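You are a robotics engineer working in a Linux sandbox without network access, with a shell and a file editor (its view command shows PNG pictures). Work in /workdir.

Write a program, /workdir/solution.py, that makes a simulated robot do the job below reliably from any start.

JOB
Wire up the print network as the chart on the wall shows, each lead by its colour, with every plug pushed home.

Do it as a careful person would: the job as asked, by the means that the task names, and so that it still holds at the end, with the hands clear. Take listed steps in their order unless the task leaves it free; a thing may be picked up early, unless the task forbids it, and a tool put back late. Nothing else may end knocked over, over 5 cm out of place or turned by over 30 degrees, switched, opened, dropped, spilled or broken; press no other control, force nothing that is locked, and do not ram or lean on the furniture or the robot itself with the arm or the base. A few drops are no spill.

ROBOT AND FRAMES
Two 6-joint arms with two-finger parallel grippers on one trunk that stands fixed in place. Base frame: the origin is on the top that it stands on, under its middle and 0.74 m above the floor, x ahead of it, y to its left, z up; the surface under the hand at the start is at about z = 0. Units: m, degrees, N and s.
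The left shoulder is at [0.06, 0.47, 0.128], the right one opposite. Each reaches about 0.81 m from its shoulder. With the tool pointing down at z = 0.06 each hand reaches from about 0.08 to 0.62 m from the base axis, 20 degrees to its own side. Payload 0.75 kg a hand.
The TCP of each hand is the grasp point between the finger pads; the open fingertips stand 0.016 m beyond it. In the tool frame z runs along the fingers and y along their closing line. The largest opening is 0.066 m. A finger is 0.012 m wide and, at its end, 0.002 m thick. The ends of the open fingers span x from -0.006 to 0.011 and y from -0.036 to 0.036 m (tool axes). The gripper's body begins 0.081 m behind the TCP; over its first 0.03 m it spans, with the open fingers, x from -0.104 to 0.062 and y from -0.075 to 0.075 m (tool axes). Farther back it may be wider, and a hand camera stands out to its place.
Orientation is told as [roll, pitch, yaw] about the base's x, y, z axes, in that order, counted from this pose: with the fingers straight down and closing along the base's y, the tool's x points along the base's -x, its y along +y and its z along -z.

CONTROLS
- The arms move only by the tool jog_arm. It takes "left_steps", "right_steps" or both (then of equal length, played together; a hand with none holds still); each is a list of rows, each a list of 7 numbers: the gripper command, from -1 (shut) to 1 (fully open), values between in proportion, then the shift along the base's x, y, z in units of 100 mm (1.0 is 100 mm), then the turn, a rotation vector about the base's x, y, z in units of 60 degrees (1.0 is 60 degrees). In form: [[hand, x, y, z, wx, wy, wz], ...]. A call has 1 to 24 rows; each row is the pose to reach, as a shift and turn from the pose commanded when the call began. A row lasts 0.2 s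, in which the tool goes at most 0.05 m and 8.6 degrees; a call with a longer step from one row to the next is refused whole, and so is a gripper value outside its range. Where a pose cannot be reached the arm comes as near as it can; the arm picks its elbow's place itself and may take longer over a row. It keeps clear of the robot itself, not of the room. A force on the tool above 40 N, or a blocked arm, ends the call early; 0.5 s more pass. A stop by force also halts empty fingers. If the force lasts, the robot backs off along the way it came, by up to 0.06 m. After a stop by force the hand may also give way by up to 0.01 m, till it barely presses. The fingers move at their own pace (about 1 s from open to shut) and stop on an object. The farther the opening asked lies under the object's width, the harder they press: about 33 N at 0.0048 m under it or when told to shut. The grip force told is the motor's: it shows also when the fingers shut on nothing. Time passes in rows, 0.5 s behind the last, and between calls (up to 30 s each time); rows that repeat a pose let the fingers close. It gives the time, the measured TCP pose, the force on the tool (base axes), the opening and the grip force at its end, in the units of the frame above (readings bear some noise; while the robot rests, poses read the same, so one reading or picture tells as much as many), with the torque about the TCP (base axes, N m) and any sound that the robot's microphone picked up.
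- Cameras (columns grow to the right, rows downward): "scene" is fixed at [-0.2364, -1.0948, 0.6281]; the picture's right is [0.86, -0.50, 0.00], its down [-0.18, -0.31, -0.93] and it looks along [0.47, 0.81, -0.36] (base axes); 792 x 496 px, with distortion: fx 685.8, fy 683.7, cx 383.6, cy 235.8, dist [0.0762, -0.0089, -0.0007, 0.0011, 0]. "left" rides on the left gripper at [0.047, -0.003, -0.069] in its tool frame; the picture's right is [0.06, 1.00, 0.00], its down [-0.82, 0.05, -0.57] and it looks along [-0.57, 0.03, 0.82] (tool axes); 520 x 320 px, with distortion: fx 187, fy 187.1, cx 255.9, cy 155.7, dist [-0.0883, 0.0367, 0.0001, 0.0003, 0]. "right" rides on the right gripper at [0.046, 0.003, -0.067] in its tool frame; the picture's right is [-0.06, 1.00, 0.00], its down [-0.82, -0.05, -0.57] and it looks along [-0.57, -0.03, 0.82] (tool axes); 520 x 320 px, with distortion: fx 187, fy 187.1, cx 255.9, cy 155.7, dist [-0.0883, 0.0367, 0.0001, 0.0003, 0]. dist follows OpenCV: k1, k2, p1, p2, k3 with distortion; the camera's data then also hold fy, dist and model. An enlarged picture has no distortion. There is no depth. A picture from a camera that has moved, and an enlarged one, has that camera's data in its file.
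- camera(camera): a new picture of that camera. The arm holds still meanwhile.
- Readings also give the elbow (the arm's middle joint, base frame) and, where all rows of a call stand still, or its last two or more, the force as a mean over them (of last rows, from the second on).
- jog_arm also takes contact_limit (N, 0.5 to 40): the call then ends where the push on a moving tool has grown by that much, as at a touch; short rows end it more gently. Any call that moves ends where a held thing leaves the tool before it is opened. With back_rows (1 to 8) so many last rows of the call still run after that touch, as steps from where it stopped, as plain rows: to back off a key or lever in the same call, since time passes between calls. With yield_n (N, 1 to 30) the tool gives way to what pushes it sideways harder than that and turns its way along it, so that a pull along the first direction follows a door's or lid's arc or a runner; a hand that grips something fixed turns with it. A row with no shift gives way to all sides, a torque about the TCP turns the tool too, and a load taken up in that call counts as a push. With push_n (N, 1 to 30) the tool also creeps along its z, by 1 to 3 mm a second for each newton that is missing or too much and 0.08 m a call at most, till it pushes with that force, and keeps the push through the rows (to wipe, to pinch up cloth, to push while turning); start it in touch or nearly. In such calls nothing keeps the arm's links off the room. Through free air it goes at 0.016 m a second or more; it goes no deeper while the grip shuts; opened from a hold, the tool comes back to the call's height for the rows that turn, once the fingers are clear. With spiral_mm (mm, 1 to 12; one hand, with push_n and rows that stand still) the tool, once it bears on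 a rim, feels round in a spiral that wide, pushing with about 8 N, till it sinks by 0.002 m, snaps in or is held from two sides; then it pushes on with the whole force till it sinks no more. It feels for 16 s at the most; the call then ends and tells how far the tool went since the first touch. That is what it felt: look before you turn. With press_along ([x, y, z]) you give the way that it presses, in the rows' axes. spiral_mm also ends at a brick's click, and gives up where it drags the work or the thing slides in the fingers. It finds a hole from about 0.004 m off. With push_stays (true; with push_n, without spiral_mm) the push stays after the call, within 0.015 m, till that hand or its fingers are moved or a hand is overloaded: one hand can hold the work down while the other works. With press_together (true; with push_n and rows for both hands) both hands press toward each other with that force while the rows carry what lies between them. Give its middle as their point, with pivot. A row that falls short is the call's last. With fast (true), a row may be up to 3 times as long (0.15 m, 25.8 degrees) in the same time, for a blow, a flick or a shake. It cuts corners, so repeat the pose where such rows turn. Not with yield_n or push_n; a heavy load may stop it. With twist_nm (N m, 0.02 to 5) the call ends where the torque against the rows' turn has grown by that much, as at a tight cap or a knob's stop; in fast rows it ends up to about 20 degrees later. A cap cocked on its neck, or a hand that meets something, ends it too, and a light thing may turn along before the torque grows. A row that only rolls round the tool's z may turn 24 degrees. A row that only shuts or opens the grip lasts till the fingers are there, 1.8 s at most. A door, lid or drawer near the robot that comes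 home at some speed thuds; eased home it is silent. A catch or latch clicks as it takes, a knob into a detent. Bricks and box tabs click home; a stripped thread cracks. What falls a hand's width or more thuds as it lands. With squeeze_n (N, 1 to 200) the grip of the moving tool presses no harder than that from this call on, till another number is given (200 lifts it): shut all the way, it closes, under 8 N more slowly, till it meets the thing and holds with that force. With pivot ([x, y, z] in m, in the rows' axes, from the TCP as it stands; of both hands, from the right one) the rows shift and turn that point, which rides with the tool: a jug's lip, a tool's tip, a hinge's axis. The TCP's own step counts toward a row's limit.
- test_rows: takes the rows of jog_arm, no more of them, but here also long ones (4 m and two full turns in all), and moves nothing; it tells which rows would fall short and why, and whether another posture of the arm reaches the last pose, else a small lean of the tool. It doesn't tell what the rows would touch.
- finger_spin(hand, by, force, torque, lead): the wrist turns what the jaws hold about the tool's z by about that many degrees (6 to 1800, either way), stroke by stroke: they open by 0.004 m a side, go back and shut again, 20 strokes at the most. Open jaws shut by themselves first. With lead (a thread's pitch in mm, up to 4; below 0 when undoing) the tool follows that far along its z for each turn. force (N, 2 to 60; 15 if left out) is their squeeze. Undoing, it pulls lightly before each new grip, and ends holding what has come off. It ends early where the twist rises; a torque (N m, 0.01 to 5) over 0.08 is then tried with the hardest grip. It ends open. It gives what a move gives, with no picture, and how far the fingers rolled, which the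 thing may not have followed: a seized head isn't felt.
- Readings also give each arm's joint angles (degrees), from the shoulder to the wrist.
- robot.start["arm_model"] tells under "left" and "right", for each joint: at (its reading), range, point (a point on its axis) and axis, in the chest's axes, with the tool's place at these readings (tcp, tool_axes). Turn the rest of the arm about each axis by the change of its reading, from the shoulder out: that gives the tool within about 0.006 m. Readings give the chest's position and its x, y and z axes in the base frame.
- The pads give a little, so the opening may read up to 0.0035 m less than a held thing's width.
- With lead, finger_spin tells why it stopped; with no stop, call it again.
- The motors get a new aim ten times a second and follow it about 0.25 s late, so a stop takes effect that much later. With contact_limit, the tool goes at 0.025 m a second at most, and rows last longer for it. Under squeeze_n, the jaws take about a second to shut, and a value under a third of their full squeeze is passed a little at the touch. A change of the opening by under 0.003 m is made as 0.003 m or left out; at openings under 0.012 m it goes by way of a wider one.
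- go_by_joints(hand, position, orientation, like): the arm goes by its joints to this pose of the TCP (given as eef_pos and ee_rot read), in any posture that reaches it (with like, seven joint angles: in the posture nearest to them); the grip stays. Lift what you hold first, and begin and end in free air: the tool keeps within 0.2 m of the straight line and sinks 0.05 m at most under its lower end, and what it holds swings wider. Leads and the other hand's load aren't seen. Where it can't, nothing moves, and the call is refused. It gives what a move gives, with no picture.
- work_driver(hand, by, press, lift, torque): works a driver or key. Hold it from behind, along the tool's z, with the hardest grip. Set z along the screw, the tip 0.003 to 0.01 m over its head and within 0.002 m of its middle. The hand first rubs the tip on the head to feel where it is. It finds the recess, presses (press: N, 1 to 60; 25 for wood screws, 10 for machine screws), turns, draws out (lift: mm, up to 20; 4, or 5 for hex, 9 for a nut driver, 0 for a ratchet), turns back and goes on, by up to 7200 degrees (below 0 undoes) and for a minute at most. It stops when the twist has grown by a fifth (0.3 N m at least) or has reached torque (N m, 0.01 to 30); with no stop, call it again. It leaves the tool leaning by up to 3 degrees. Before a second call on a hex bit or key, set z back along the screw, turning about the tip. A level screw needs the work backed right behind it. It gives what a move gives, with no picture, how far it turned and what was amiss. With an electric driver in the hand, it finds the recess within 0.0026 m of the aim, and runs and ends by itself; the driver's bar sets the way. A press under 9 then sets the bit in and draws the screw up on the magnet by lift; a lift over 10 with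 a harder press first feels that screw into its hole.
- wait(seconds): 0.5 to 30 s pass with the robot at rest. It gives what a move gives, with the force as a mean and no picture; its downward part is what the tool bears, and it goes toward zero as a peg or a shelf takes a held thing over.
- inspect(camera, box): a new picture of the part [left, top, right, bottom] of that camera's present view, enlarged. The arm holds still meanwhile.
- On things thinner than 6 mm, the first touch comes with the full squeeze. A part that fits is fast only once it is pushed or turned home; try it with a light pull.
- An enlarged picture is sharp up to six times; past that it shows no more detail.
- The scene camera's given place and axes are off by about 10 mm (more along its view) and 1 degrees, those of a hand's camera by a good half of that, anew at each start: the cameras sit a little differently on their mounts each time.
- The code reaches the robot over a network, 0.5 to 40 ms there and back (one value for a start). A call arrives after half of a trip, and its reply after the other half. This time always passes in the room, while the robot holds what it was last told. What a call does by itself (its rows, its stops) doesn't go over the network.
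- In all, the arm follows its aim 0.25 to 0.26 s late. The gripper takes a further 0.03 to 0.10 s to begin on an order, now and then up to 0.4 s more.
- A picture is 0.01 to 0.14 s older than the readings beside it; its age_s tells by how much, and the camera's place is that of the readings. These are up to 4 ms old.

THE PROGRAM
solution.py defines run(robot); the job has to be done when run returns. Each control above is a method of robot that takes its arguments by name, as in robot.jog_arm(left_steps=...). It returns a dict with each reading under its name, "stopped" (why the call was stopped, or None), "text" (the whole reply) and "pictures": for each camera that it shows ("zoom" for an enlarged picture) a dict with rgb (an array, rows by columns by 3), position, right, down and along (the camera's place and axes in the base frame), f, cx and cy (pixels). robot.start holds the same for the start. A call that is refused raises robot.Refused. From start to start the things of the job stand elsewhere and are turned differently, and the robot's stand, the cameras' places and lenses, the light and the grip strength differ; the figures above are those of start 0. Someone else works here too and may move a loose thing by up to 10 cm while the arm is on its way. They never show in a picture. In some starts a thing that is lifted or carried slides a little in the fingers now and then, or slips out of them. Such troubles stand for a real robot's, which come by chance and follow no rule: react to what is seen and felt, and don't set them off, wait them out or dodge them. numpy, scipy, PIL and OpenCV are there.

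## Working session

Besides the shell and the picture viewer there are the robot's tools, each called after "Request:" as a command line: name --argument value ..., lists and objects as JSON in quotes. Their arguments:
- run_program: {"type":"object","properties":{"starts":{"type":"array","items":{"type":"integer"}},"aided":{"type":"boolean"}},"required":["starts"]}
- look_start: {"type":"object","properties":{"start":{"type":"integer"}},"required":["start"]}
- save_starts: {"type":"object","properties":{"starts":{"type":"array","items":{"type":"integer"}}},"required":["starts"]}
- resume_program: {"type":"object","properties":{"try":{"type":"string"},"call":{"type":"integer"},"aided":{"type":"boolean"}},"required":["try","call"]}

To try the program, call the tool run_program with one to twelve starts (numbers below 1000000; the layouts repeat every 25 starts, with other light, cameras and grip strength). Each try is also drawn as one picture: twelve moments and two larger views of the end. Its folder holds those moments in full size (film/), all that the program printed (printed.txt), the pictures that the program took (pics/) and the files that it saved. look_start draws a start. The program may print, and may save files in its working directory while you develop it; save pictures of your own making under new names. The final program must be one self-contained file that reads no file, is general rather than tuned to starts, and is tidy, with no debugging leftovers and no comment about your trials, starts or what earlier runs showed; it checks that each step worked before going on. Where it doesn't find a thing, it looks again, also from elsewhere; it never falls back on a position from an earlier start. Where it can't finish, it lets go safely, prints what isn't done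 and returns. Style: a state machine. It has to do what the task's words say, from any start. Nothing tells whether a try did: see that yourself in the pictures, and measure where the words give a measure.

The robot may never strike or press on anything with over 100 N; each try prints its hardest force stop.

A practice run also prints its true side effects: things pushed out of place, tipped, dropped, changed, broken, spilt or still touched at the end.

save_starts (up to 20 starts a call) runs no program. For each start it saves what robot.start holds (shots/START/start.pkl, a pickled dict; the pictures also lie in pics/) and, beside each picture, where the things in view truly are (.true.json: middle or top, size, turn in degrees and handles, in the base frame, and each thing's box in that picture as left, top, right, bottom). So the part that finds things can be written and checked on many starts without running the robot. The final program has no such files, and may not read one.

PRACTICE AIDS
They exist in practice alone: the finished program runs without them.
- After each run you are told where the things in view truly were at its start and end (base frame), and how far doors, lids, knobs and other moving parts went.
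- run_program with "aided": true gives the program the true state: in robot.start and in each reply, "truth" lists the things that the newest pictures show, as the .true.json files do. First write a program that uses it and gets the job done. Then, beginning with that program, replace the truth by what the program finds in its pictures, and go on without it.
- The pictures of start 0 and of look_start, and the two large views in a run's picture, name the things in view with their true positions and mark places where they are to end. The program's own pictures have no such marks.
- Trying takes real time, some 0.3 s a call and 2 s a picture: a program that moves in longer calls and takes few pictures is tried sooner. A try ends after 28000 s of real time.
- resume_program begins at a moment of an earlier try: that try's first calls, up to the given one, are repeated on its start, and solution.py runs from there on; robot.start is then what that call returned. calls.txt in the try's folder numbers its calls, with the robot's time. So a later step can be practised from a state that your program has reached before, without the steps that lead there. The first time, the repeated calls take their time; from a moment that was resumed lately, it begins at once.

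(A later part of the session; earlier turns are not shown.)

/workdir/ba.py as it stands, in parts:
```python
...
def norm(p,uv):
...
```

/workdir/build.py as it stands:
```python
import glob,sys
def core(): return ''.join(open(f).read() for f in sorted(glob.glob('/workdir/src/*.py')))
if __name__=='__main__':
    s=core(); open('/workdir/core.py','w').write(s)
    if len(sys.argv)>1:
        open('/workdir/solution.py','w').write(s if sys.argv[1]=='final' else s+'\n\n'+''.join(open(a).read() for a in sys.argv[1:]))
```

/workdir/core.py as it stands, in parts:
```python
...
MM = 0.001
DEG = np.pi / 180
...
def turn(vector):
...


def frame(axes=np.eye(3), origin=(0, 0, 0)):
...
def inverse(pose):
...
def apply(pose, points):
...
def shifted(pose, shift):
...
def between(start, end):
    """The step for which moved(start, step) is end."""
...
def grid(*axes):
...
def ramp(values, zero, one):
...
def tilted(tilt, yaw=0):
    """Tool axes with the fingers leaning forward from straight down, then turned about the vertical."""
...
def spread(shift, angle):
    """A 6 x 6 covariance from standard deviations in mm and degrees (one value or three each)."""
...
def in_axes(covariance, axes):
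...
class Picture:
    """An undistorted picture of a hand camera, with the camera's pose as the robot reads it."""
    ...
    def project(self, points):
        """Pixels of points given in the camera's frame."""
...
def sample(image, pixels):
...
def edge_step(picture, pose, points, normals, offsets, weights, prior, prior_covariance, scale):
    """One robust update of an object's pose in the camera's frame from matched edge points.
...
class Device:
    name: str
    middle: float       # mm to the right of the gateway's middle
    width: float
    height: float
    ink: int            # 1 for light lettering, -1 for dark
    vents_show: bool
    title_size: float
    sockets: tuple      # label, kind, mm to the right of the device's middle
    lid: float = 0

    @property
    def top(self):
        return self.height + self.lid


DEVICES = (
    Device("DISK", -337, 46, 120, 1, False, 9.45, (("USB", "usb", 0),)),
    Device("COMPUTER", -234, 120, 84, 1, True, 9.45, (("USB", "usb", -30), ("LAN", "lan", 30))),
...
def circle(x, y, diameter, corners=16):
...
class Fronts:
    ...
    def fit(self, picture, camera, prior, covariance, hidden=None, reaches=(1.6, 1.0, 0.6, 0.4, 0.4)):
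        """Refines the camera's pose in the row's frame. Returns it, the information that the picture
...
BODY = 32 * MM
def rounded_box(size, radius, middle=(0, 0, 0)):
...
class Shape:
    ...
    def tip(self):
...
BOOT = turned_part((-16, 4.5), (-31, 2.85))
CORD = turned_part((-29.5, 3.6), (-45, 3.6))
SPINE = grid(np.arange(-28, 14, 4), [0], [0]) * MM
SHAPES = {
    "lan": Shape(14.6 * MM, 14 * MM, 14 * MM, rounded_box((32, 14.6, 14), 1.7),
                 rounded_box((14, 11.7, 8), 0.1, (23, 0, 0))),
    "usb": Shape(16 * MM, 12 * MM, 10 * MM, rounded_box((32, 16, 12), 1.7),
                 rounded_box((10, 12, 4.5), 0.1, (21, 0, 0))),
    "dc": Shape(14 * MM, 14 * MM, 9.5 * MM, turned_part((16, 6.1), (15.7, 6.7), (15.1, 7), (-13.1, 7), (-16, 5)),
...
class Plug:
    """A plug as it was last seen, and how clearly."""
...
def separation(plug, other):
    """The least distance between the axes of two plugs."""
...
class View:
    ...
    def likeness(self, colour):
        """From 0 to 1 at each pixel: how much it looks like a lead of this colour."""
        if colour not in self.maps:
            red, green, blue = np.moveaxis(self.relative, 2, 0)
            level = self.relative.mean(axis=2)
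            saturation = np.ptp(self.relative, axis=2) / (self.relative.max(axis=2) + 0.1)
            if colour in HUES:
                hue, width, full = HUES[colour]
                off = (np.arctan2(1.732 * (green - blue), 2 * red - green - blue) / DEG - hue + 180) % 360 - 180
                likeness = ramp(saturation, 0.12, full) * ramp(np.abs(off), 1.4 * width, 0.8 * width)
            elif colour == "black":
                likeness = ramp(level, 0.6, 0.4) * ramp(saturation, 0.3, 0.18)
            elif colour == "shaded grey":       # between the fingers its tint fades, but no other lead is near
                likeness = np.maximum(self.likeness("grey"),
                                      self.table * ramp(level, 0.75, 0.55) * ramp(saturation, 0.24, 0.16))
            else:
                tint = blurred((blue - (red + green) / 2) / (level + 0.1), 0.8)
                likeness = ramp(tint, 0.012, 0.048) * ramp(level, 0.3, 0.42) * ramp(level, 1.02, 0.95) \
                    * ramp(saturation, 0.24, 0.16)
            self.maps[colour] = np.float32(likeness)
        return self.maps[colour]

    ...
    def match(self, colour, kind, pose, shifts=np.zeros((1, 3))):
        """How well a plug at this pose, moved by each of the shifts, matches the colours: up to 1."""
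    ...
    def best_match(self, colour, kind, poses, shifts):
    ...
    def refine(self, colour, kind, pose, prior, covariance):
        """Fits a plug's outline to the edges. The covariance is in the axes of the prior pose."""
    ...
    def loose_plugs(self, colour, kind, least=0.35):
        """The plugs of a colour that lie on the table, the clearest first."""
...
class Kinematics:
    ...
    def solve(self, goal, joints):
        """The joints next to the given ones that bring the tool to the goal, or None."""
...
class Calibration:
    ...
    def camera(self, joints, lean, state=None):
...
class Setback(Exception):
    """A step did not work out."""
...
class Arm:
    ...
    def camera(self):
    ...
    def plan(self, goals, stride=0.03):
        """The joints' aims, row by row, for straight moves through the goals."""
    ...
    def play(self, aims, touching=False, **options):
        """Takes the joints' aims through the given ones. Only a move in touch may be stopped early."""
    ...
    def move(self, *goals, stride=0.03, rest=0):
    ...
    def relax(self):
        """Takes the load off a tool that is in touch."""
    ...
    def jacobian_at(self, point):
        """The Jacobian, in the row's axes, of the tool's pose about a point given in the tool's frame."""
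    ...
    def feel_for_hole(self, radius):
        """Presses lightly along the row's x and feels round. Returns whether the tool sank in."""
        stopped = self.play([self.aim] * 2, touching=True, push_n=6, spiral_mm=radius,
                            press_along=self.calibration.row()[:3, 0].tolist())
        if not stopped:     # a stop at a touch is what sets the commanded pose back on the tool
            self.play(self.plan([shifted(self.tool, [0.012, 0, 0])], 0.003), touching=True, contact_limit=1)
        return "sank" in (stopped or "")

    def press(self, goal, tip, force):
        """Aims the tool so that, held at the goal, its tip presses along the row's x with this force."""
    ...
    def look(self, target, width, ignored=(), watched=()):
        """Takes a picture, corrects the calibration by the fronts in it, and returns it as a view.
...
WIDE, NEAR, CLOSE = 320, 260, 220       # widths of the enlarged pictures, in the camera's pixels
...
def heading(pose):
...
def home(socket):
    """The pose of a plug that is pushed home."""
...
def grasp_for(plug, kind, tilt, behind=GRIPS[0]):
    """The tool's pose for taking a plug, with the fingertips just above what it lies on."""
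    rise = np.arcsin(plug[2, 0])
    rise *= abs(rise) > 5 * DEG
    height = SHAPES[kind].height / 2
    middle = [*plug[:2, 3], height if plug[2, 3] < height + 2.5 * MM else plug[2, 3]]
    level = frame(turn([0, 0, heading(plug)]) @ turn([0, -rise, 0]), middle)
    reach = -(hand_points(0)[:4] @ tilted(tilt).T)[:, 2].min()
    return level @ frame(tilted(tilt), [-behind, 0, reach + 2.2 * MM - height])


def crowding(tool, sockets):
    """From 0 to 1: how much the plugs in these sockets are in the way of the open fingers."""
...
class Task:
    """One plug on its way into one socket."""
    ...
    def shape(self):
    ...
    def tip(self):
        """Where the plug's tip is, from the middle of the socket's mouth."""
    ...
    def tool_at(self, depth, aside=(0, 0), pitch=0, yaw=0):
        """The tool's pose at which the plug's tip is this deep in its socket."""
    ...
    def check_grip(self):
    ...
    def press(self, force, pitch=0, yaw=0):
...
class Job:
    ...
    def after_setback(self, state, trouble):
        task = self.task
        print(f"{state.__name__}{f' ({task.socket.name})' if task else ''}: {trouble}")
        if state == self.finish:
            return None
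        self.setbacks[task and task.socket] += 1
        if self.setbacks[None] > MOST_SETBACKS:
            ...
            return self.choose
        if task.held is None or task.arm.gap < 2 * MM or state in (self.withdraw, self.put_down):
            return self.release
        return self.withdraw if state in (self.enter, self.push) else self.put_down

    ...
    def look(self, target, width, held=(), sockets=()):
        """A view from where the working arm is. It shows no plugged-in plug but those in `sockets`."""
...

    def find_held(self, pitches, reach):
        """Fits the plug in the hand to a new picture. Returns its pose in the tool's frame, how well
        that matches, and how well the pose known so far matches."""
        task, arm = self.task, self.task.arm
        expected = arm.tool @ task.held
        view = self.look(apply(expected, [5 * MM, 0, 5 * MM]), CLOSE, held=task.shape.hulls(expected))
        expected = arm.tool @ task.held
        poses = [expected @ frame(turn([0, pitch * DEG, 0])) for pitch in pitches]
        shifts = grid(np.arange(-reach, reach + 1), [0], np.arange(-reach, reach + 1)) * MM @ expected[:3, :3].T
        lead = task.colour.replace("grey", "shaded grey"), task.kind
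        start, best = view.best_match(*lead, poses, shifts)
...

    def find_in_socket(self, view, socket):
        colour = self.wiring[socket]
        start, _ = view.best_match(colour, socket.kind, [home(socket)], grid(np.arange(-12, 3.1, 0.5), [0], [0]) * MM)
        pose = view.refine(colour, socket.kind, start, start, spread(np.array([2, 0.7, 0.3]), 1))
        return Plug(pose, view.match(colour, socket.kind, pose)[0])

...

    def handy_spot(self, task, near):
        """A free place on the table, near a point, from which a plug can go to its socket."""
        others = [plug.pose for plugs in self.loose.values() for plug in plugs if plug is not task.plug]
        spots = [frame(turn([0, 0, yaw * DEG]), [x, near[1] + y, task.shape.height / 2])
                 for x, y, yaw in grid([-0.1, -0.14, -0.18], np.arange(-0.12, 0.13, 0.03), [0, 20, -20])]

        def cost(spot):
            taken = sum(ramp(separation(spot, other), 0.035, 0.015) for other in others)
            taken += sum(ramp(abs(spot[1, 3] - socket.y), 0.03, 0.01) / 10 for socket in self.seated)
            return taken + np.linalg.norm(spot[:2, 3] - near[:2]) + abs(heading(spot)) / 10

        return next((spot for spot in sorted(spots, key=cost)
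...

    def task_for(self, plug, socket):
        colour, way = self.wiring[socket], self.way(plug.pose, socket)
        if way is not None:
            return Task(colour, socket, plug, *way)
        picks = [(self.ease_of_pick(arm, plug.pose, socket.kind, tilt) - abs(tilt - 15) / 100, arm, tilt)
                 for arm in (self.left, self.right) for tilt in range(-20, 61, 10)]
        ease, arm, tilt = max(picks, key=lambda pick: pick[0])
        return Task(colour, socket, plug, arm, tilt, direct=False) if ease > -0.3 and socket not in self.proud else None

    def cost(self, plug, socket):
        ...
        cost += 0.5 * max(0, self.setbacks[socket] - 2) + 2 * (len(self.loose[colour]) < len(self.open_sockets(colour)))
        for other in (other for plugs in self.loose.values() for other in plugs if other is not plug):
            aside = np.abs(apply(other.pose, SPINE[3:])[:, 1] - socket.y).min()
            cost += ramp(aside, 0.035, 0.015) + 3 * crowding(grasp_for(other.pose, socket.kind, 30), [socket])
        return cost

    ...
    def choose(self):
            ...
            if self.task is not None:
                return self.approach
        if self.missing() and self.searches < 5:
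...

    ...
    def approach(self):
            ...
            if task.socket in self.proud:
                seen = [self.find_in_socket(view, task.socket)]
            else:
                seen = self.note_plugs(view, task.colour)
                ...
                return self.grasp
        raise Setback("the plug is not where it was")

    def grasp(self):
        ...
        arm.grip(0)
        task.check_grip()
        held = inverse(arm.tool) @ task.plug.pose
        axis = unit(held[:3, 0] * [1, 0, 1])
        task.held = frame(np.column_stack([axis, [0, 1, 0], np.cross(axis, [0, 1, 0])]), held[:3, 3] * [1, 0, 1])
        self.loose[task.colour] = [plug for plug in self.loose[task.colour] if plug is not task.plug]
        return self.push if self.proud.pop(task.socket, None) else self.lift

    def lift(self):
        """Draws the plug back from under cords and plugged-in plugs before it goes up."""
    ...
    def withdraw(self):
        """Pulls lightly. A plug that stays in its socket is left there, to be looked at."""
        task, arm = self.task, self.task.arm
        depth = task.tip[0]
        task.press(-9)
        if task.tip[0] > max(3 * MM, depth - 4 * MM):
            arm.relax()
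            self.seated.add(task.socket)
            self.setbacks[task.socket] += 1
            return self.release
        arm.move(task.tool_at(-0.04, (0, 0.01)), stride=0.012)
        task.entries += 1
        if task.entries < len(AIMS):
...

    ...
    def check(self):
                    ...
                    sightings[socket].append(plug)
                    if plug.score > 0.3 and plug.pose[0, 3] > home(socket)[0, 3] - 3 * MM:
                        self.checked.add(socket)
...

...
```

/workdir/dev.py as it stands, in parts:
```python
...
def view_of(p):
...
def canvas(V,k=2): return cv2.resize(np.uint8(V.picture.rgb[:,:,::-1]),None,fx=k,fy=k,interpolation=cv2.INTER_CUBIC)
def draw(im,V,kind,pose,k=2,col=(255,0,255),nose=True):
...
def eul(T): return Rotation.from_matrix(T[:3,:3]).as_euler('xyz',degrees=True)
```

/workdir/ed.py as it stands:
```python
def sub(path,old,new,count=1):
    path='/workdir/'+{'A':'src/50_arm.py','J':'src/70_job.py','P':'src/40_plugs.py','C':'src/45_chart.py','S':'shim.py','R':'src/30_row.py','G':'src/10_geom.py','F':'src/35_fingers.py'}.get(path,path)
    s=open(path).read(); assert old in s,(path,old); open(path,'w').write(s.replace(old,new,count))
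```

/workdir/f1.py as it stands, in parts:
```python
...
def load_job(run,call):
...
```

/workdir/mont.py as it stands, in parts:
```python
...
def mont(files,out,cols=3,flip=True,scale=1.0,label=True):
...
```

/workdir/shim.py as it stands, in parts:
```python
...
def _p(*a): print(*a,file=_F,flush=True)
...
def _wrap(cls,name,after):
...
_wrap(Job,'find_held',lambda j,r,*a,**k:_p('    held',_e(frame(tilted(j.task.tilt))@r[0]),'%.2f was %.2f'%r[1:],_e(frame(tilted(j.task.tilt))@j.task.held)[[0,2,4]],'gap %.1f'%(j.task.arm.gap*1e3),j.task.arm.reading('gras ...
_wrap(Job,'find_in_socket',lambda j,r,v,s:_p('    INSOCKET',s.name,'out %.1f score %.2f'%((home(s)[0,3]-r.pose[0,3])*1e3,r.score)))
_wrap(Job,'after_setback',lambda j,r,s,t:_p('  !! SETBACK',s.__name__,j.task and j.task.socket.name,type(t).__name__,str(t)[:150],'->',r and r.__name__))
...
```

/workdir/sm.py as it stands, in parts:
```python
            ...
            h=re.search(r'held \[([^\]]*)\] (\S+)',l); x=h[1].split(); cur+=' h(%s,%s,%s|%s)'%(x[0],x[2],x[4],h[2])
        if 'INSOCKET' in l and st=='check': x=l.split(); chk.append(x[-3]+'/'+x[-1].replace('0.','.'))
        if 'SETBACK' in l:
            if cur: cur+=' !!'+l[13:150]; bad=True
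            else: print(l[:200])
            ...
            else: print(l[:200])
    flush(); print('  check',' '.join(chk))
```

View /workdir/v/a.png

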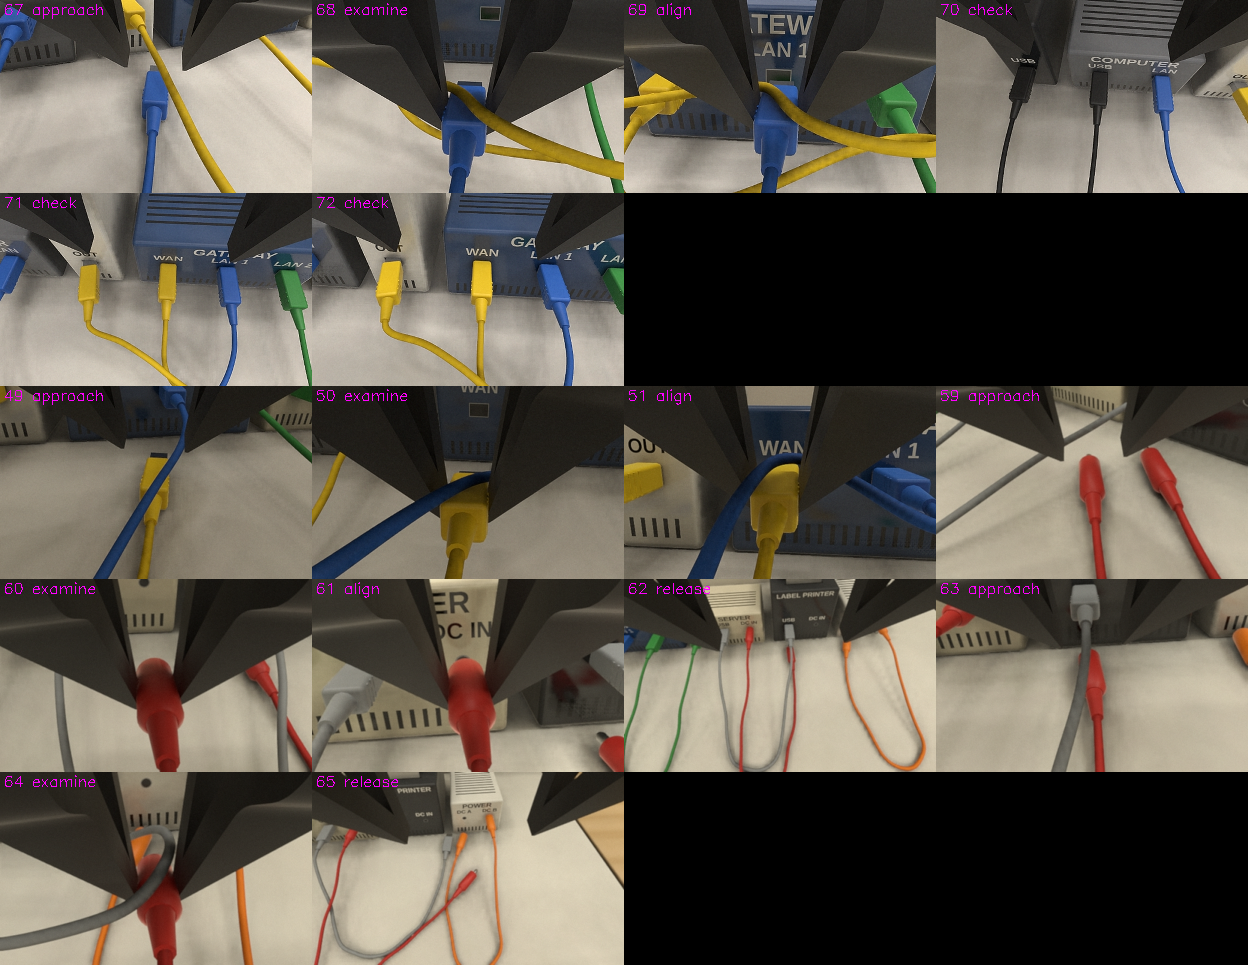

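```bash
cd /workdir && cat > e3.py <<'E'
from ed import sub
sub('P','''    def match(self, colour, kind, pose, shifts=np.zeros((1, 3))):
        """How well a plug at this pose, moved by each of the shifts, matches the colours: up to 1."""
        pose, shifts = self.to_camera @ pose, shifts @ self.camera[:3, :3]
        points, normals = silhouette(self.picture, pose, (SHAPES[kind].body, BOOT), (CORD,), 3 * MM)
''','''    def match(self, colour, kind, pose, shifts=np.zeros((1, 3))):
        """How well a plug at this pose, moved by each of the shifts, matches the colours: up to 1."""
        return np.max([self.match_parts(colour, parts, self.to_camera @ pose, shifts @ self.camera[:3, :3])
                       for parts in SHAPES[kind].looks(colour)], axis=0)

    def match_parts(self, colour, parts, pose, shifts):
        points, normals = silhouette(self.picture, pose, parts, (CORD,), 3 * MM)
''')
sub('P','''        shape, picture = SHAPES[kind], self.picture
        pose, prior = self.to_camera @ pose, self.to_camera @ prior
        covariance = in_axes(covariance, prior[:3, :3])
        per_mm = picture.f * MM / max(pose[2, 3], 0.02)
        for reach in (1.8, 1.2, 0.8, 0.5):
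            points, normals = silhouette(picture, pose, (shape.body, BOOT), (CORD,), MM * max(1, 1.5 / per_mm))
''','''        pose, prior = self.to_camera @ pose, self.to_camera @ prior
        fits = [self.refine_parts(colour, parts, pose, prior, in_axes(covariance, prior[:3, :3]))
                for parts in SHAPES[kind].looks(colour)]
        return self.camera @ max(fits, key=lambda fit: fit[1])[0]

    def refine_parts(self, colour, parts, pose, prior, covariance):
        picture = self.picture
        per_mm = picture.f * MM / max(pose[2, 3], 0.02)
        for reach in (1.8, 1.2, 0.8, 0.5):
            points, normals = silhouette(picture, pose, parts, (CORD,), MM * max(1, 1.5 / per_mm))
''')
sub('P','''            pose = edge_step(picture, pose, points, normals, offsets, weights, prior, covariance,
                             max(window, 1.5 * noise))[0]
        return self.camera @ pose
''','''            pose, _, fit = edge_step(picture, pose, points, normals, offsets, weights, prior, covariance,
                                     max(window, 1.5 * noise))
        strain = between(prior, pose) @ np.linalg.solve(covariance, between(prior, pose))
        return pose, np.mean(fit * weights) * noise ** 2 - strain / 200
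''')
sub('P','''    def hulls(self, pose):''','''    def looks(self, colour):
        """The sets of parts that may show in a lead's colour. In the shade, the metal nose is dark too."""
        return [(self.body, BOOT), (self.body, BOOT, self.nose)][:1 + (colour in ("black", "shaded grey"))]

    def hulls(self, pose):''')
sub('P','spread(np.array([3, 3, 1.5]), np.array([2, 3, 6]))','spread(np.array([3, 3, 0.6]), np.array([1.5, 2, 6]))')
sub('P','''    def shows_plug(self, pose):''','''    def covered(self, colour, pose):
        """The share of a plug's top that does not show in the plug's colour."""
        top = apply(self.to_camera @ pose, grid(np.arange(-13, 9), [-3, 0, 3], [6]) * MM)
        return 1 - sample(self.likeness(colour), self.picture.project(top)[None]).mean()

    def shows_plug(self, pose):''')
sub('P','''def silhouette(''','''def cord_course(plug, other):
    """About where the cord runs between two plugs of one lead, as points on the table."""
    share = np.linspace(0, 1, 50)[:, None]

    def course(depth):
        a, b, d, c = (apply(pose, [-31 * MM - back, 0, 0])[:2] for pose in (plug, other) for back in (0, depth))
        return a * (1 - share) ** 3 + 3 * share * (1 - share) * (b * (1 - share) + c * share) + d * share ** 3

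    return min(map(course, np.arange(0.03, 0.3, 0.015)),
               key=lambda points: abs(np.linalg.norm(np.diff(points, axis=0), axis=1).sum() - CORD_LENGTH))


def distance_to_grip(points, plug):
    """How near the points on the table come to the stretch over which the fingers take a plug."""
    return np.linalg.norm(points[:, None] - apply(plug, SPINE[1:-2])[:, :2], axis=2).min()


def silhouette(''')
sub('P','BODY = 32 * MM\n','BODY = 32 * MM\nCORD_LENGTH = 0.36\n')
E
python3 e3.py && python3 build.py && cat > x3.py <<'E'
from dev import *
import glob,collections
np.set_printoptions(precision=1,suppress=True)
for f in sorted(glob.glob('runs/0[23][09]_*/pics.pkl')):
  if '020' in f: continue
  L,_=pickle.load(open(f,'rb')); cov=[]; out=[]; zs=[]
  for i,p in enumerate(L):
    t=p.get('task')
    if t and p['tag']=='approach' and t['colour']=='black':
        V=view_of(p); zs+=['%.1f/%.2f'%(q.pose[2,3]*1e3,q.score) for q in V.loose_plugs('black','usb')[:1]]
    if not(t and p['tag']=='examine' and t['held'] is not None): continue
    V=view_of(p); expected=p['tool']@t['held']; lead=t['colour'].replace('grey','shaded grey'),t['kind']
    c=V.covered(lead[0],expected)
    if c>0.03: cov.append('%d%s:%.2f'%(i,t['colour'][:3],c))
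    if t['kind']!='usb': continue
    pitches,reach=((0, -4, 4, -8, 8, -13, 13, -19, 19, -26, 26), 9)
    poses = [expected @ frame(turn([0, pitch * DEG, 0])) for pitch in pitches]
    shifts = grid(np.arange(-reach, reach + 1), [0], np.arange(-reach, reach + 1)) * MM @ expected[:3, :3].T
    start, best = V.best_match(*lead, poses, shifts)
    level, score = V.best_match(*lead, poses[:1], shifts[np.abs(shifts).max(axis=1) < 3.5 * MM])
    start, prior = (level, expected) if score > best - 0.08 else (start, start)
    pose = V.refine(*lead, start, prior, spread(np.array([2, 0.4, 1.5]), np.array([0.7, 2.5, 0.7])))
    d=inverse(expected)@pose; o=inverse(expected)@p['fits'][0][2]
    out.append('%d%s(%.0f,%.0f,%.0f was %.0f)'%(i,t['colour'][0],d[0,3]*1e3,d[2,3]*1e3,eul(d)[1],eul(o)[1]))
  print(f[5:15],'cov',*cov,'\n   ',*out,'\n    z',*zs)
E
python3 x3.py
```

```text
029_start0 cov 35blu:0.83 37blu:0.12 71gre:0.07 84blu:0.20 
    43b(-1,1,4 was 4) 49b(-1,0,3 was -1) 59g(-2,1,3 was 21) 61g(-0,2,-8 was -17) 65g(-1,0,3 was 1) 
    z 5.2/0.93 5.2/0.93 5.3/0.98
029_start7 cov 
    16b(5,-0,1 was -3) 20b(-2,2,4 was -2) 45g(-1,1,-2 was -2) 57g(-1,1,2 was -1) 
    z 6.5/0.89 7.5/0.89 4.2/0.76
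030_start0 cov 66gre:0.07 
    23b(0,-0,4 was -7) 27b(1,-1,4 was -9) 30b(0,0,0 was -12) 33b(-0,0,2 was -8) 43b(-0,-0,1 was -8) 46b(-0,0,-0 was -13) 56g(-0,-0,2 was -2) 60g(-0,-0,3 was -2) 77b(1,-1,-0 was -8) 80b(-0,0,4 was -8) 83b(0,-0,4 was -6) 
    z 5.3/0.88 5.2/0.94 5.1/0.95 5.4/0.92 5.2/0.96 5.3/0.95 4.7/0.90 5.3/0.91 5.4/0.97 5.3/0.98
030_start1 cov 52gre:0.16 
    15b(-1,0,7 was 7) 19b(0,0,11 was 11) 45g(-1,-1,1 was -2) 49g(0,-1,-0 was -0) 
    z 4.6/0.94 4.5/0.88
030_start2 cov 36gre:0.03 50yel:0.58 52yel:0.07 54yel:0.18 64red:0.51 81red:0.05 84gre:0.08 
    19b(-1,1,1 was 1) 23b(0,1,-0 was -0) 30g(-3,2,3 was -2) 32g(-0,-0,5 was 1) 57g(-1,-0,1 was -4) 78g(-2,1,5 was 2) 84g(15,9,-9 was -9) 87g(-5,3,12 was 11) 89g(0,-3,-7 was -17) 
    z 5.0/0.99 5.3/0.85
030_start3 cov 33red:0.04 51gre:0.06 68blu:0.55 
    40b(2,-2,4 was -0) 44g(-2,1,3 was 0) 48g(-0,-0,-1 was -1) 58b(1,-1,11 was 11) 
    z 7.4/0.91 8.0/0.84 7.2/0.85 8.1/0.91 4.7/0.78 4.9/0.94
```

```bash
cd /workdir && cat > x4.py <<'E'
from dev import *
from mont import mont
np.set_printoptions(precision=1,suppress=True)
ims=[]
for r,I in (('030_start1',(15,19)),('030_start3',(58,40)),('030_start0',(27,80,60)),('030_start2',(30,))):
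  L,_=pickle.load(open(f'runs/{r}/pics.pkl','rb'))
  for i in I:
    p=L[i]; t=p['task']
    V=view_of(p); expected=p['tool']@t['held']; lead=t['colour'].replace('grey','shaded grey'),t['kind']
    pitches,reach=((0, -4, 4, -8, 8, -13, 13, -19, 19, -26, 26), 9)
    poses = [expected @ frame(turn([0, pitch * DEG, 0])) for pitch in pitches]
    shifts = grid(np.arange(-reach, reach + 1), [0], np.arange(-reach, reach + 1)) * MM @ expected[:3, :3].T
    start, best = V.best_match(*lead, poses, shifts)
    level, score = V.best_match(*lead, poses[:1], shifts[np.abs(shifts).max(axis=1) < 3.5 * MM])
    start, prior = (level, expected) if score > best - 0.08 else (start, start)
    pose = V.refine(*lead, start, prior, spread(np.array([2, 0.4, 1.5]), np.array([0.7, 2.5, 0.7])))
    h=frame(tilted(30))@t['held']
    print(r,i,'%.2f %.2f'%(best,score),eul(h)[1].round(1),eul(inverse(expected)@pose),(inverse(expected)@pose)[:3,3]*1e3)
    V.picture.rgb=255*(V.picture.rgb/255)**0.6; k=2; im=canvas(V,k); draw(im,V,'usb',pose,k); c=V.picture.project(apply(V.to_camera@pose,[0,0,0]))*k
    x,y=np.int32(c); ims.append(np.ascontiguousarray(cv2.getRectSubPix(im,(300,400),(float(x),float(y)))[::-1,::-1]))
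mont(ims,'v/a.png',4,flip=False)
E
python3 x4.py
```

```text
030_start1 15 1.00 1.00 0.0 [-0.1  7.1 -1. ] [-0.9  0.1  0.4]
030_start1 19 1.00 0.88 -4.9 [ 0.3 11.2 -0.5] [0.1 0.1 0.1]
030_start3 58 1.00 0.74 -5.1 [ 0.3 10.6  0.3] [ 0.7  0.1 -1.3]
030_start3 40 1.00 1.00 -7.5 [0.4 4.5 0.2] [ 1.9  0.1 -1.8]
030_start0 27 1.00 1.00 -17.9 [-0.1  4.2  1.1] [ 0.7  0.3 -1. ]
030_start0 80 1.00 1.00 -12.1 [0.5 4.5 0.5] [-0.2  0.1  0.1]
030_start0 60 0.99 0.99 -1.3 [ 0.2  2.7 -0.3] [-0.3 -0.1 -0.4]
030_start2 30 1.00 1.00 -4.2 [ 0.1  2.7 -0.5] [-2.6 -0.2  2.1]
```

View /workdir/v/a.png

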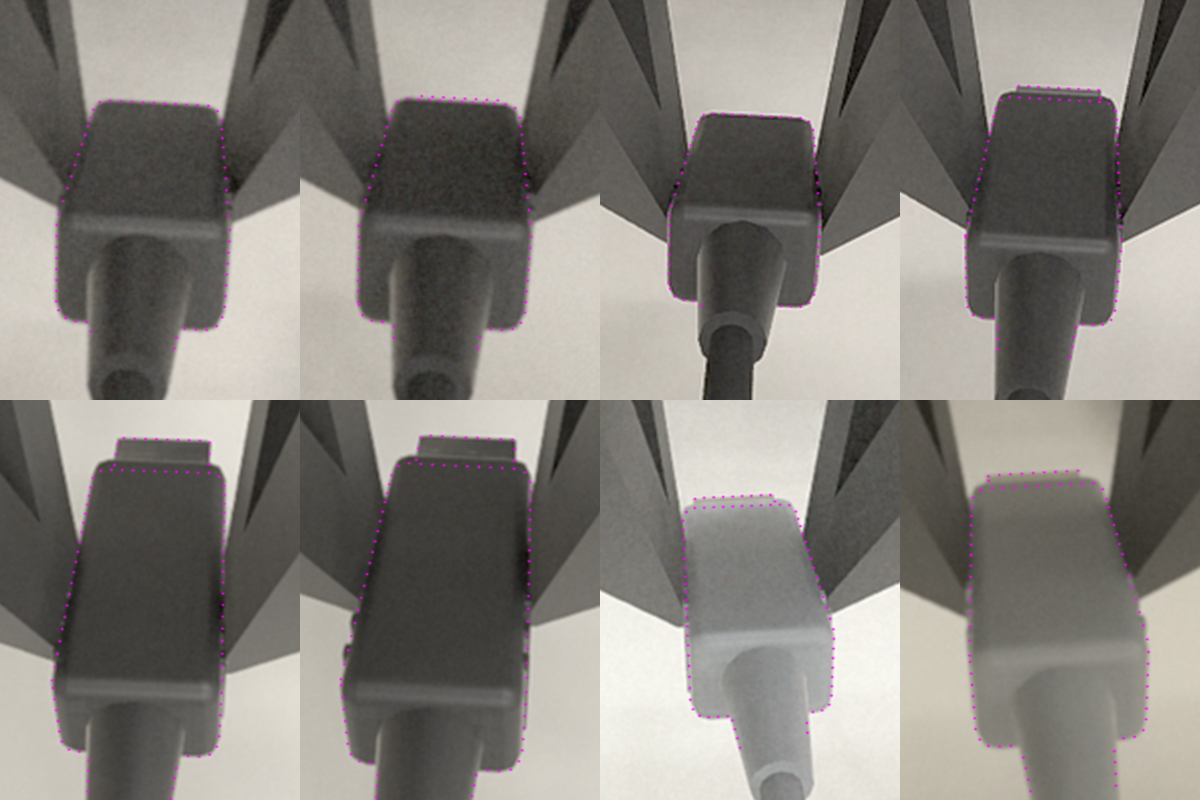

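```bash
cd /workdir && cat > x4.py <<'E'
from dev import *
import core,dataclasses
np.set_printoptions(precision=1,suppress=True,linewidth=200)
S=[]
for r,I in (('030_start3',(40,44,48)),('030_start0',(23,27,30,33,43,46,77,80,83,56,60)),('029_start0',(43,49,59,65)),('029_start7',(16,20,45,57))):
  L,_=pickle.load(open(f'runs/{r}/pics.pkl','rb')); S+=[(L[i],view_of(L[i])) for i in I]
for ln,h,z in ((10,4.5,0),(9,4.5,0),(8,4.5,0),(7,4.5,0),(10,4.5,-1),(10,4.5,-1.5)):
  core.SHAPES['usb']=dataclasses.replace(core.SHAPES['usb'],nose=rounded_box((ln,12,h),0.1,(16+ln/2,0,z))); P=[]; Q=[]
  for p,V in S:
    t=p['task']; expected=p['tool']@t['held']; lead=t['colour'].replace('grey','shaded grey'),t['kind']
    shifts = grid(np.arange(-3,4), [0], np.arange(-3,4)) * MM @ expected[:3, :3].T
    level, score = V.best_match(*lead, [expected], shifts); sh=core.SHAPES['usb']
    pose,q = V.refine_parts(lead[0],(sh.body,BOOT,sh.nose),V.to_camera@level,V.to_camera@expected,in_axes(spread(np.array([2, 0.4, 1.5]), np.array([0.7, 2.5, 0.7])),(V.to_camera@expected)[:3,:3]))
    P.append(eul(inverse(expected)@V.camera@pose)[1]); Q.append(q)
  print(ln,h,z,'%.3f'%np.mean(Q),np.array(P))
E
python3 x4.py
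```

```text
10 4.5 0 0.785 [ 4.5  3.3  1.9  3.6  4.2  0.   5.5  4.4 -0.2  4.2  4.4  3.8  2.2  2.7  4.2  2.5  3.3  3.4  1.3  4.2  0.   2.2]
9 4.5 0 0.802 [ 3.6  2.6  1.1  2.3  2.9 -1.3  4.2  3.2 -1.6  2.7  3.3  2.7  1.4  1.8  4.2  1.9  2.1  2.5  0.4  3.3 -0.8  1.4]
8 4.5 0 0.807 [ 2.7  1.7  0.3  1.   1.3 -2.9  2.4  1.5 -3.8  0.8  1.9  1.7  0.4  0.6  4.   0.9  1.3  1.5 -0.6  2.3 -1.4  0.4]
7 4.5 0 0.792 [ 1.7  1.9  0.2 -0.6 -0.8 -5.3  0.  -0.6 -5.8 -1.   0.2 -0.2 -0.6 -0.2  4.   0.   0.2  0.4 -1.5  1.1 -1.4  0.4]
10 4.5 -1 0.803 [ 2.9  1.6 -0.1  1.9  2.5 -1.7  3.8  2.6 -1.9  2.4  2.9  2.2  0.5  0.7  4.   1.1  1.3  1.5 -0.5  2.7 -1.4  0.2]
10 4.5 -1.5 0.798 [ 1.8  1.9  0.2  1.1  1.7 -2.5  2.7  1.8 -3.4  1.1  1.9  1.3 -0.4 -0.   4.   0.4  0.4  0.4 -1.3  1.8 -1.2  0.3]
```

```bash
cd /workdir && cat > e4.py <<'E'
from ed import sub
sub('P','''Shape(16 * MM, 12 * MM, 10 * MM, rounded_box((32, 16, 12), 1.7),
                 rounded_box((10, 12, 4.5), 0.1, (21, 0, 0))),''','''Shape(16 * MM, 12 * MM, 8 * MM, rounded_box((32, 16, 12), 1.7),
                 rounded_box((8, 12, 4.5), 0.1, (20, 0, 0))),''')
sub('A','''            self.play(self.plan([shifted(self.tool, [0.012, 0, 0])], 0.003), touching=True, contact_limit=1)
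''','''            forward = np.linalg.lstsq(self.jacobian_at(np.zeros(3)), np.eye(6)[0])[0]
            self.play([self.aim + forward * way for way in np.arange(4, 17, 4) * MM], touching=True, contact_limit=1)
''')
sub('J','''    """The tool's pose for taking a plug, with the fingertips just above what it lies on."""
    rise = np.arcsin(plug[2, 0])
    rise *= abs(rise) > 5 * DEG
    height = SHAPES[kind].height / 2
    middle = [*plug[:2, 3], height if plug[2, 3] < height + 2.5 * MM else plug[2, 3]]
    level = frame(turn([0, 0, heading(plug)]) @ turn([0, -rise, 0]), middle)
''','''    """The tool's pose for taking a plug, on the table or in a socket, down to its underside."""
    height = SHAPES[kind].height / 2
    level = frame(turn([0, 0, heading(plug)]), [*plug[:2, 3], height if plug[2, 3] < 0.03 else plug[2, 3]])
''')
sub('J','reach + 2.2 * MM - height','reach + 1.2 * MM - height')
sub('J','''    @property
    def snapped(self):''','''    @property
    def shade(self):
        """The name of the colour that the plug shows between the fingers."""
        return self.colour.replace("grey", "shaded grey")

    @property
    def snapped(self):''')
sub('J','''lead = task.colour.replace("grey", "shaded grey"), task.kind''','''lead = task.shade, task.kind''')
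sub('J','''        if task.held is None or task.arm.gap < 2 * MM or state in (self.withdraw, self.put_down):
            return self.release
''','''        lost = task.arm.gap < 2 * MM
        if lost and state in (self.enter, self.push, self.withdraw):
            self.proud[task.socket] = Plug(home(task.socket), 0)
        if lost or task.held is None or state == self.put_down:
            return self.release
''')
sub('J','''        start, _ = view.best_match(colour, socket.kind, [home(socket)], grid(np.arange(-12, 3.1, 0.5), [0], [0]) * MM)
''','''        poses = [socket.pose @ frame(turn([0, 0, yaw * DEG])) @ inverse(socket.pose) @ home(socket)
                 for yaw in (0, 6, -6, 12, -12, 19, -19)]
        start, _ = view.best_match(colour, socket.kind, poses, grid(np.arange(-12, 3.1, 0.5), [0], [0]) * MM)
''')
sub('J','''    def handy_spot(self, task, near):
        """A free place on the table, near a point, from which a plug can go to its socket."""
        others = [plug.pose for plugs in self.loose.values() for plug in plugs if plug is not task.plug]
        spots = [frame(turn([0, 0, yaw * DEG]), [x, near[1] + y, task.shape.height / 2])
                 for x, y, yaw in grid([-0.1, -0.14, -0.18], np.arange(-0.12, 0.13, 0.03), [0, 20, -20])]

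        def cost(spot):
            taken = sum(ramp(separation(spot, other), 0.035, 0.015) for other in others)
            taken += sum(ramp(abs(spot[1, 3] - socket.y), 0.03, 0.01) / 10 for socket in self.seated)
            return taken + np.linalg.norm(spot[:2, 3] - near[:2]) + abs(heading(spot)) / 10
''','''    def cord_from(self, socket, plug=None):
        """About where the cord hangs and lies, as far as it rests on this plug being in this socket."""
        colour = self.wiring[socket]
        seated = [home(other) for other in self.seated - {socket} if self.wiring[other] == colour]
        loose = [other.pose for other in self.loose[colour] if other is not plug]
        course = cord_course(home(socket), [*seated, *loose, home(socket)][0])
        return np.vstack([apply(home(socket), SPINE)[:, :2], course if seated else course[:len(course) // 2]])

    def handy_spot(self, task, near):
        """A free place on the table, near a point, from which a plug can go to its socket."""
        others = [plug.pose for plugs in self.loose.values() for plug in plugs]
        cords = [self.cord_from(socket) for socket in self.seated]
        spots = [frame(turn([0, 0, yaw * DEG]), [x, near[1] + y, task.shape.height / 2])
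                 for x, y, yaw in grid([-0.09, -0.12, -0.15, -0.18], np.arange(-0.15, 0.16, 0.015), [0, 20, -20])]

        def cost(spot):
            taken = sum(ramp(separation(spot, other), 0.035, 0.015) for other in others)
            taken += max((ramp(distance_to_grip(cord, spot), 0.035, 0.012) for cord in cords), default=0)
            taken += ramp(separation(spot, task.plug.pose), 0.025, 0.01) / 3
            return taken + 3 * abs(spot[1, 3] - near[1]) + abs(spot[0, 3] + 0.1) + abs(heading(spot)) / 5
''')
sub('J','''        if way is not None:
            return Task(colour, socket, plug, *way)
''','''        if way is not None:
            under = any(distance_to_grip(self.cord_from(other), plug.pose) < 0.011
                        for other in self.seated if self.wiring[other] == colour)
            return Task(colour, socket, plug, *way, direct=socket in self.proud or not under)
''')
sub('J','''        for other in (other for plugs in self.loose.values() for other in plugs if other is not plug):
            aside = np.abs(apply(other.pose, SPINE[3:])[:, 1] - socket.y).min()
            cost += ramp(aside, 0.035, 0.015) + 3 * crowding(grasp_for(other.pose, socket.kind, 30), [socket])
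''','''        cord = self.cord_from(socket, plug)
        for other in (other.pose for plugs in self.loose.values() for other in plugs if other is not plug):
            cost += 2 * ramp(distance_to_grip(cord, other), 0.035, 0.012) + crowding(grasp_for(other, socket.kind, 35), [socket])
''')
sub('J','''                seen = [self.find_in_socket(view, task.socket)]
''','''                seen = [plug for plug in [self.find_in_socket(view, task.socket)] if plug.score > 0.3]
''')
sub('J','''        raise Setback("the plug is not where it was")
''','''        self.proud.pop(task.socket, None)
        raise Setback("the plug is not where it was")
''')
sub('J','''        task.check_grip()
        return self.examine if task.direct else self.put_down
''','''        task.check_grip()
        if not task.direct:
            return self.put_down
        if self.look_at_held().covered(task.shade, arm.tool @ task.held) > 0.28:
            raise Setback("a cord is caught between the fingers")
        return self.examine
''')
sub('J','''    def find_held(self, pitches, reach):''','''    def look_at_held(self):
        expected = self.task.arm.tool @ self.task.held
        return self.look(apply(expected, [5 * MM, 0, 5 * MM]), CLOSE, held=self.task.shape.hulls(expected))

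    def find_held(self, pitches, reach):''')
sub('J','''        task, arm = self.task, self.task.arm
        expected = arm.tool @ task.held
        view = self.look(apply(expected, [5 * MM, 0, 5 * MM]), CLOSE, held=task.shape.hulls(expected))
''','''        task, arm, view = self.task, self.task.arm, self.look_at_held()
''')
sub('J','''        """Pulls lightly. A plug that stays in its socket is left there, to be looked at."""
        task, arm = self.task, self.task.arm
        depth = task.tip[0]
        task.press(-9)
        if task.tip[0] > max(3 * MM, depth - 4 * MM):
            arm.relax()
            self.seated.add(task.socket)
            self.setbacks[task.socket] += 1
            return self.release
        arm.move(task.tool_at(-0.04, (0, 0.01)), stride=0.012)
''','''        """Pulls the plug out for another try. One that sticks is let go, to be gripped anew."""
        task, arm = self.task, self.task.arm
        free = max(3 * MM, task.tip[0] - 4 * MM)
        for force in (-9, -16, -24):
            task.press(force)
            if task.tip[0] < free:
                break
        else:
            arm.relax()
            self.proud[task.socket] = Plug(home(task.socket), 0)
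            self.setbacks[task.socket] += 1
            return self.release
        arm.move(task.tool_at(-0.04, (0, 0.01)), stride=0.012)
        task.check_grip()
''')
sub('J','''plug.pose[0, 3] > home(socket)[0, 3] - 3 * MM''','''apply(plug.pose, [BODY / 2, 0, 0])[0] > -5 * MM''')
sub('S',"_wrap(Job,'find_in_socket',lambda j,r,v,s:_p('    INSOCKET',s.name,'out %.1f score %.2f'%((home(s)[0,3]-r.pose[0,3])*1e3,r.score)))","_wrap(Job,'find_in_socket',lambda j,r,v,s:_p('    INSOCKET',s.name,'yaw %.0f out %.1f score %.2f'%(heading(r.pose)/DEG,-apply(r.pose,[BODY/2,0,0])[0]*1e3,r.score)))\n_wrap(View,'covered',lambda v,r,*a:_p('    covered %.2f'%r))")
sub('sm.py',"chk.append(x[-3]+'/'+x[-1].replace('0.','.'))","chk.append('' if abs(float(x[-3])-.5)<1.6 and float(x[-1])>.55 and abs(float(x[-5]))<7 else ' '.join(x[1:-6])+':'+x[-5]+'°/'+x[-3]+'/'+x[-1])")
sub('sm.py',"print('  check',' '.join(chk))","print('  check',len(chk),' '.join(c for c in chk if c))")
sub('sm.py',"cur+=' !!'+l[13:150]","cur+=' !!'+re.sub(r' [A-Z][A-Z 12]+ (Setback|Unreachable)',':',l[13:150]).split(' -> ')[0]")
E
python3 e4.py && python3 build.py shim.py && echo '{}' > cfg.json && python3 build.py && cat > x5.py <<'E'
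from f1 import *
import re
from mont import mont
ims=[]
for run in ('030_start2','030_start3'):
  L,_=pickle.load(open(f'runs/{run}/pics.pkl','rb')); st=[]; last=None
  for l in open(f'runs/{run}/log.txt'):
    m=re.match(r'  (\w+) #(\d+)',l)
    if m and m[1]=='choose' and last is not None: st.append((last,int(m[2]))); last=None
    m=re.match(r'    pic (\d+)',l)
    if m and L[int(m[1])]['tag']=='release': last=int(m[1])
  for i,c in st[2:8]:
    j=load_job(run,c); p=L[i]; V=type('V',(),dict(picture=Picture(p),to_camera=inverse(p['cam']))); k=.66; im=canvas(V,k)
    for s in j.seated:
        C=j.cord_from(s); d=np.linalg.norm(C-[0,s.y],axis=1); z=np.interp(d,[.05,.09,.15],[.045,.035,.003])
        if len(C)>40: z=np.maximum(z,np.interp(np.linalg.norm(C-C[-1],axis=1),[0,.04,.1],[.045,.035,.003]))
        for u in V.picture.project(apply(V.to_camera,np.c_[C,z])): cv2.circle(im,np.int32(np.clip(u,-999,1999)*k),1,(255,0,255),-1)
    ims.append(np.ascontiguousarray(im[::-1,::-1]))
mont(ims,'v/a.png',4,flip=False)
E
python3 x5.py; python3 build.py shim.py
```

```text
(no output)
```

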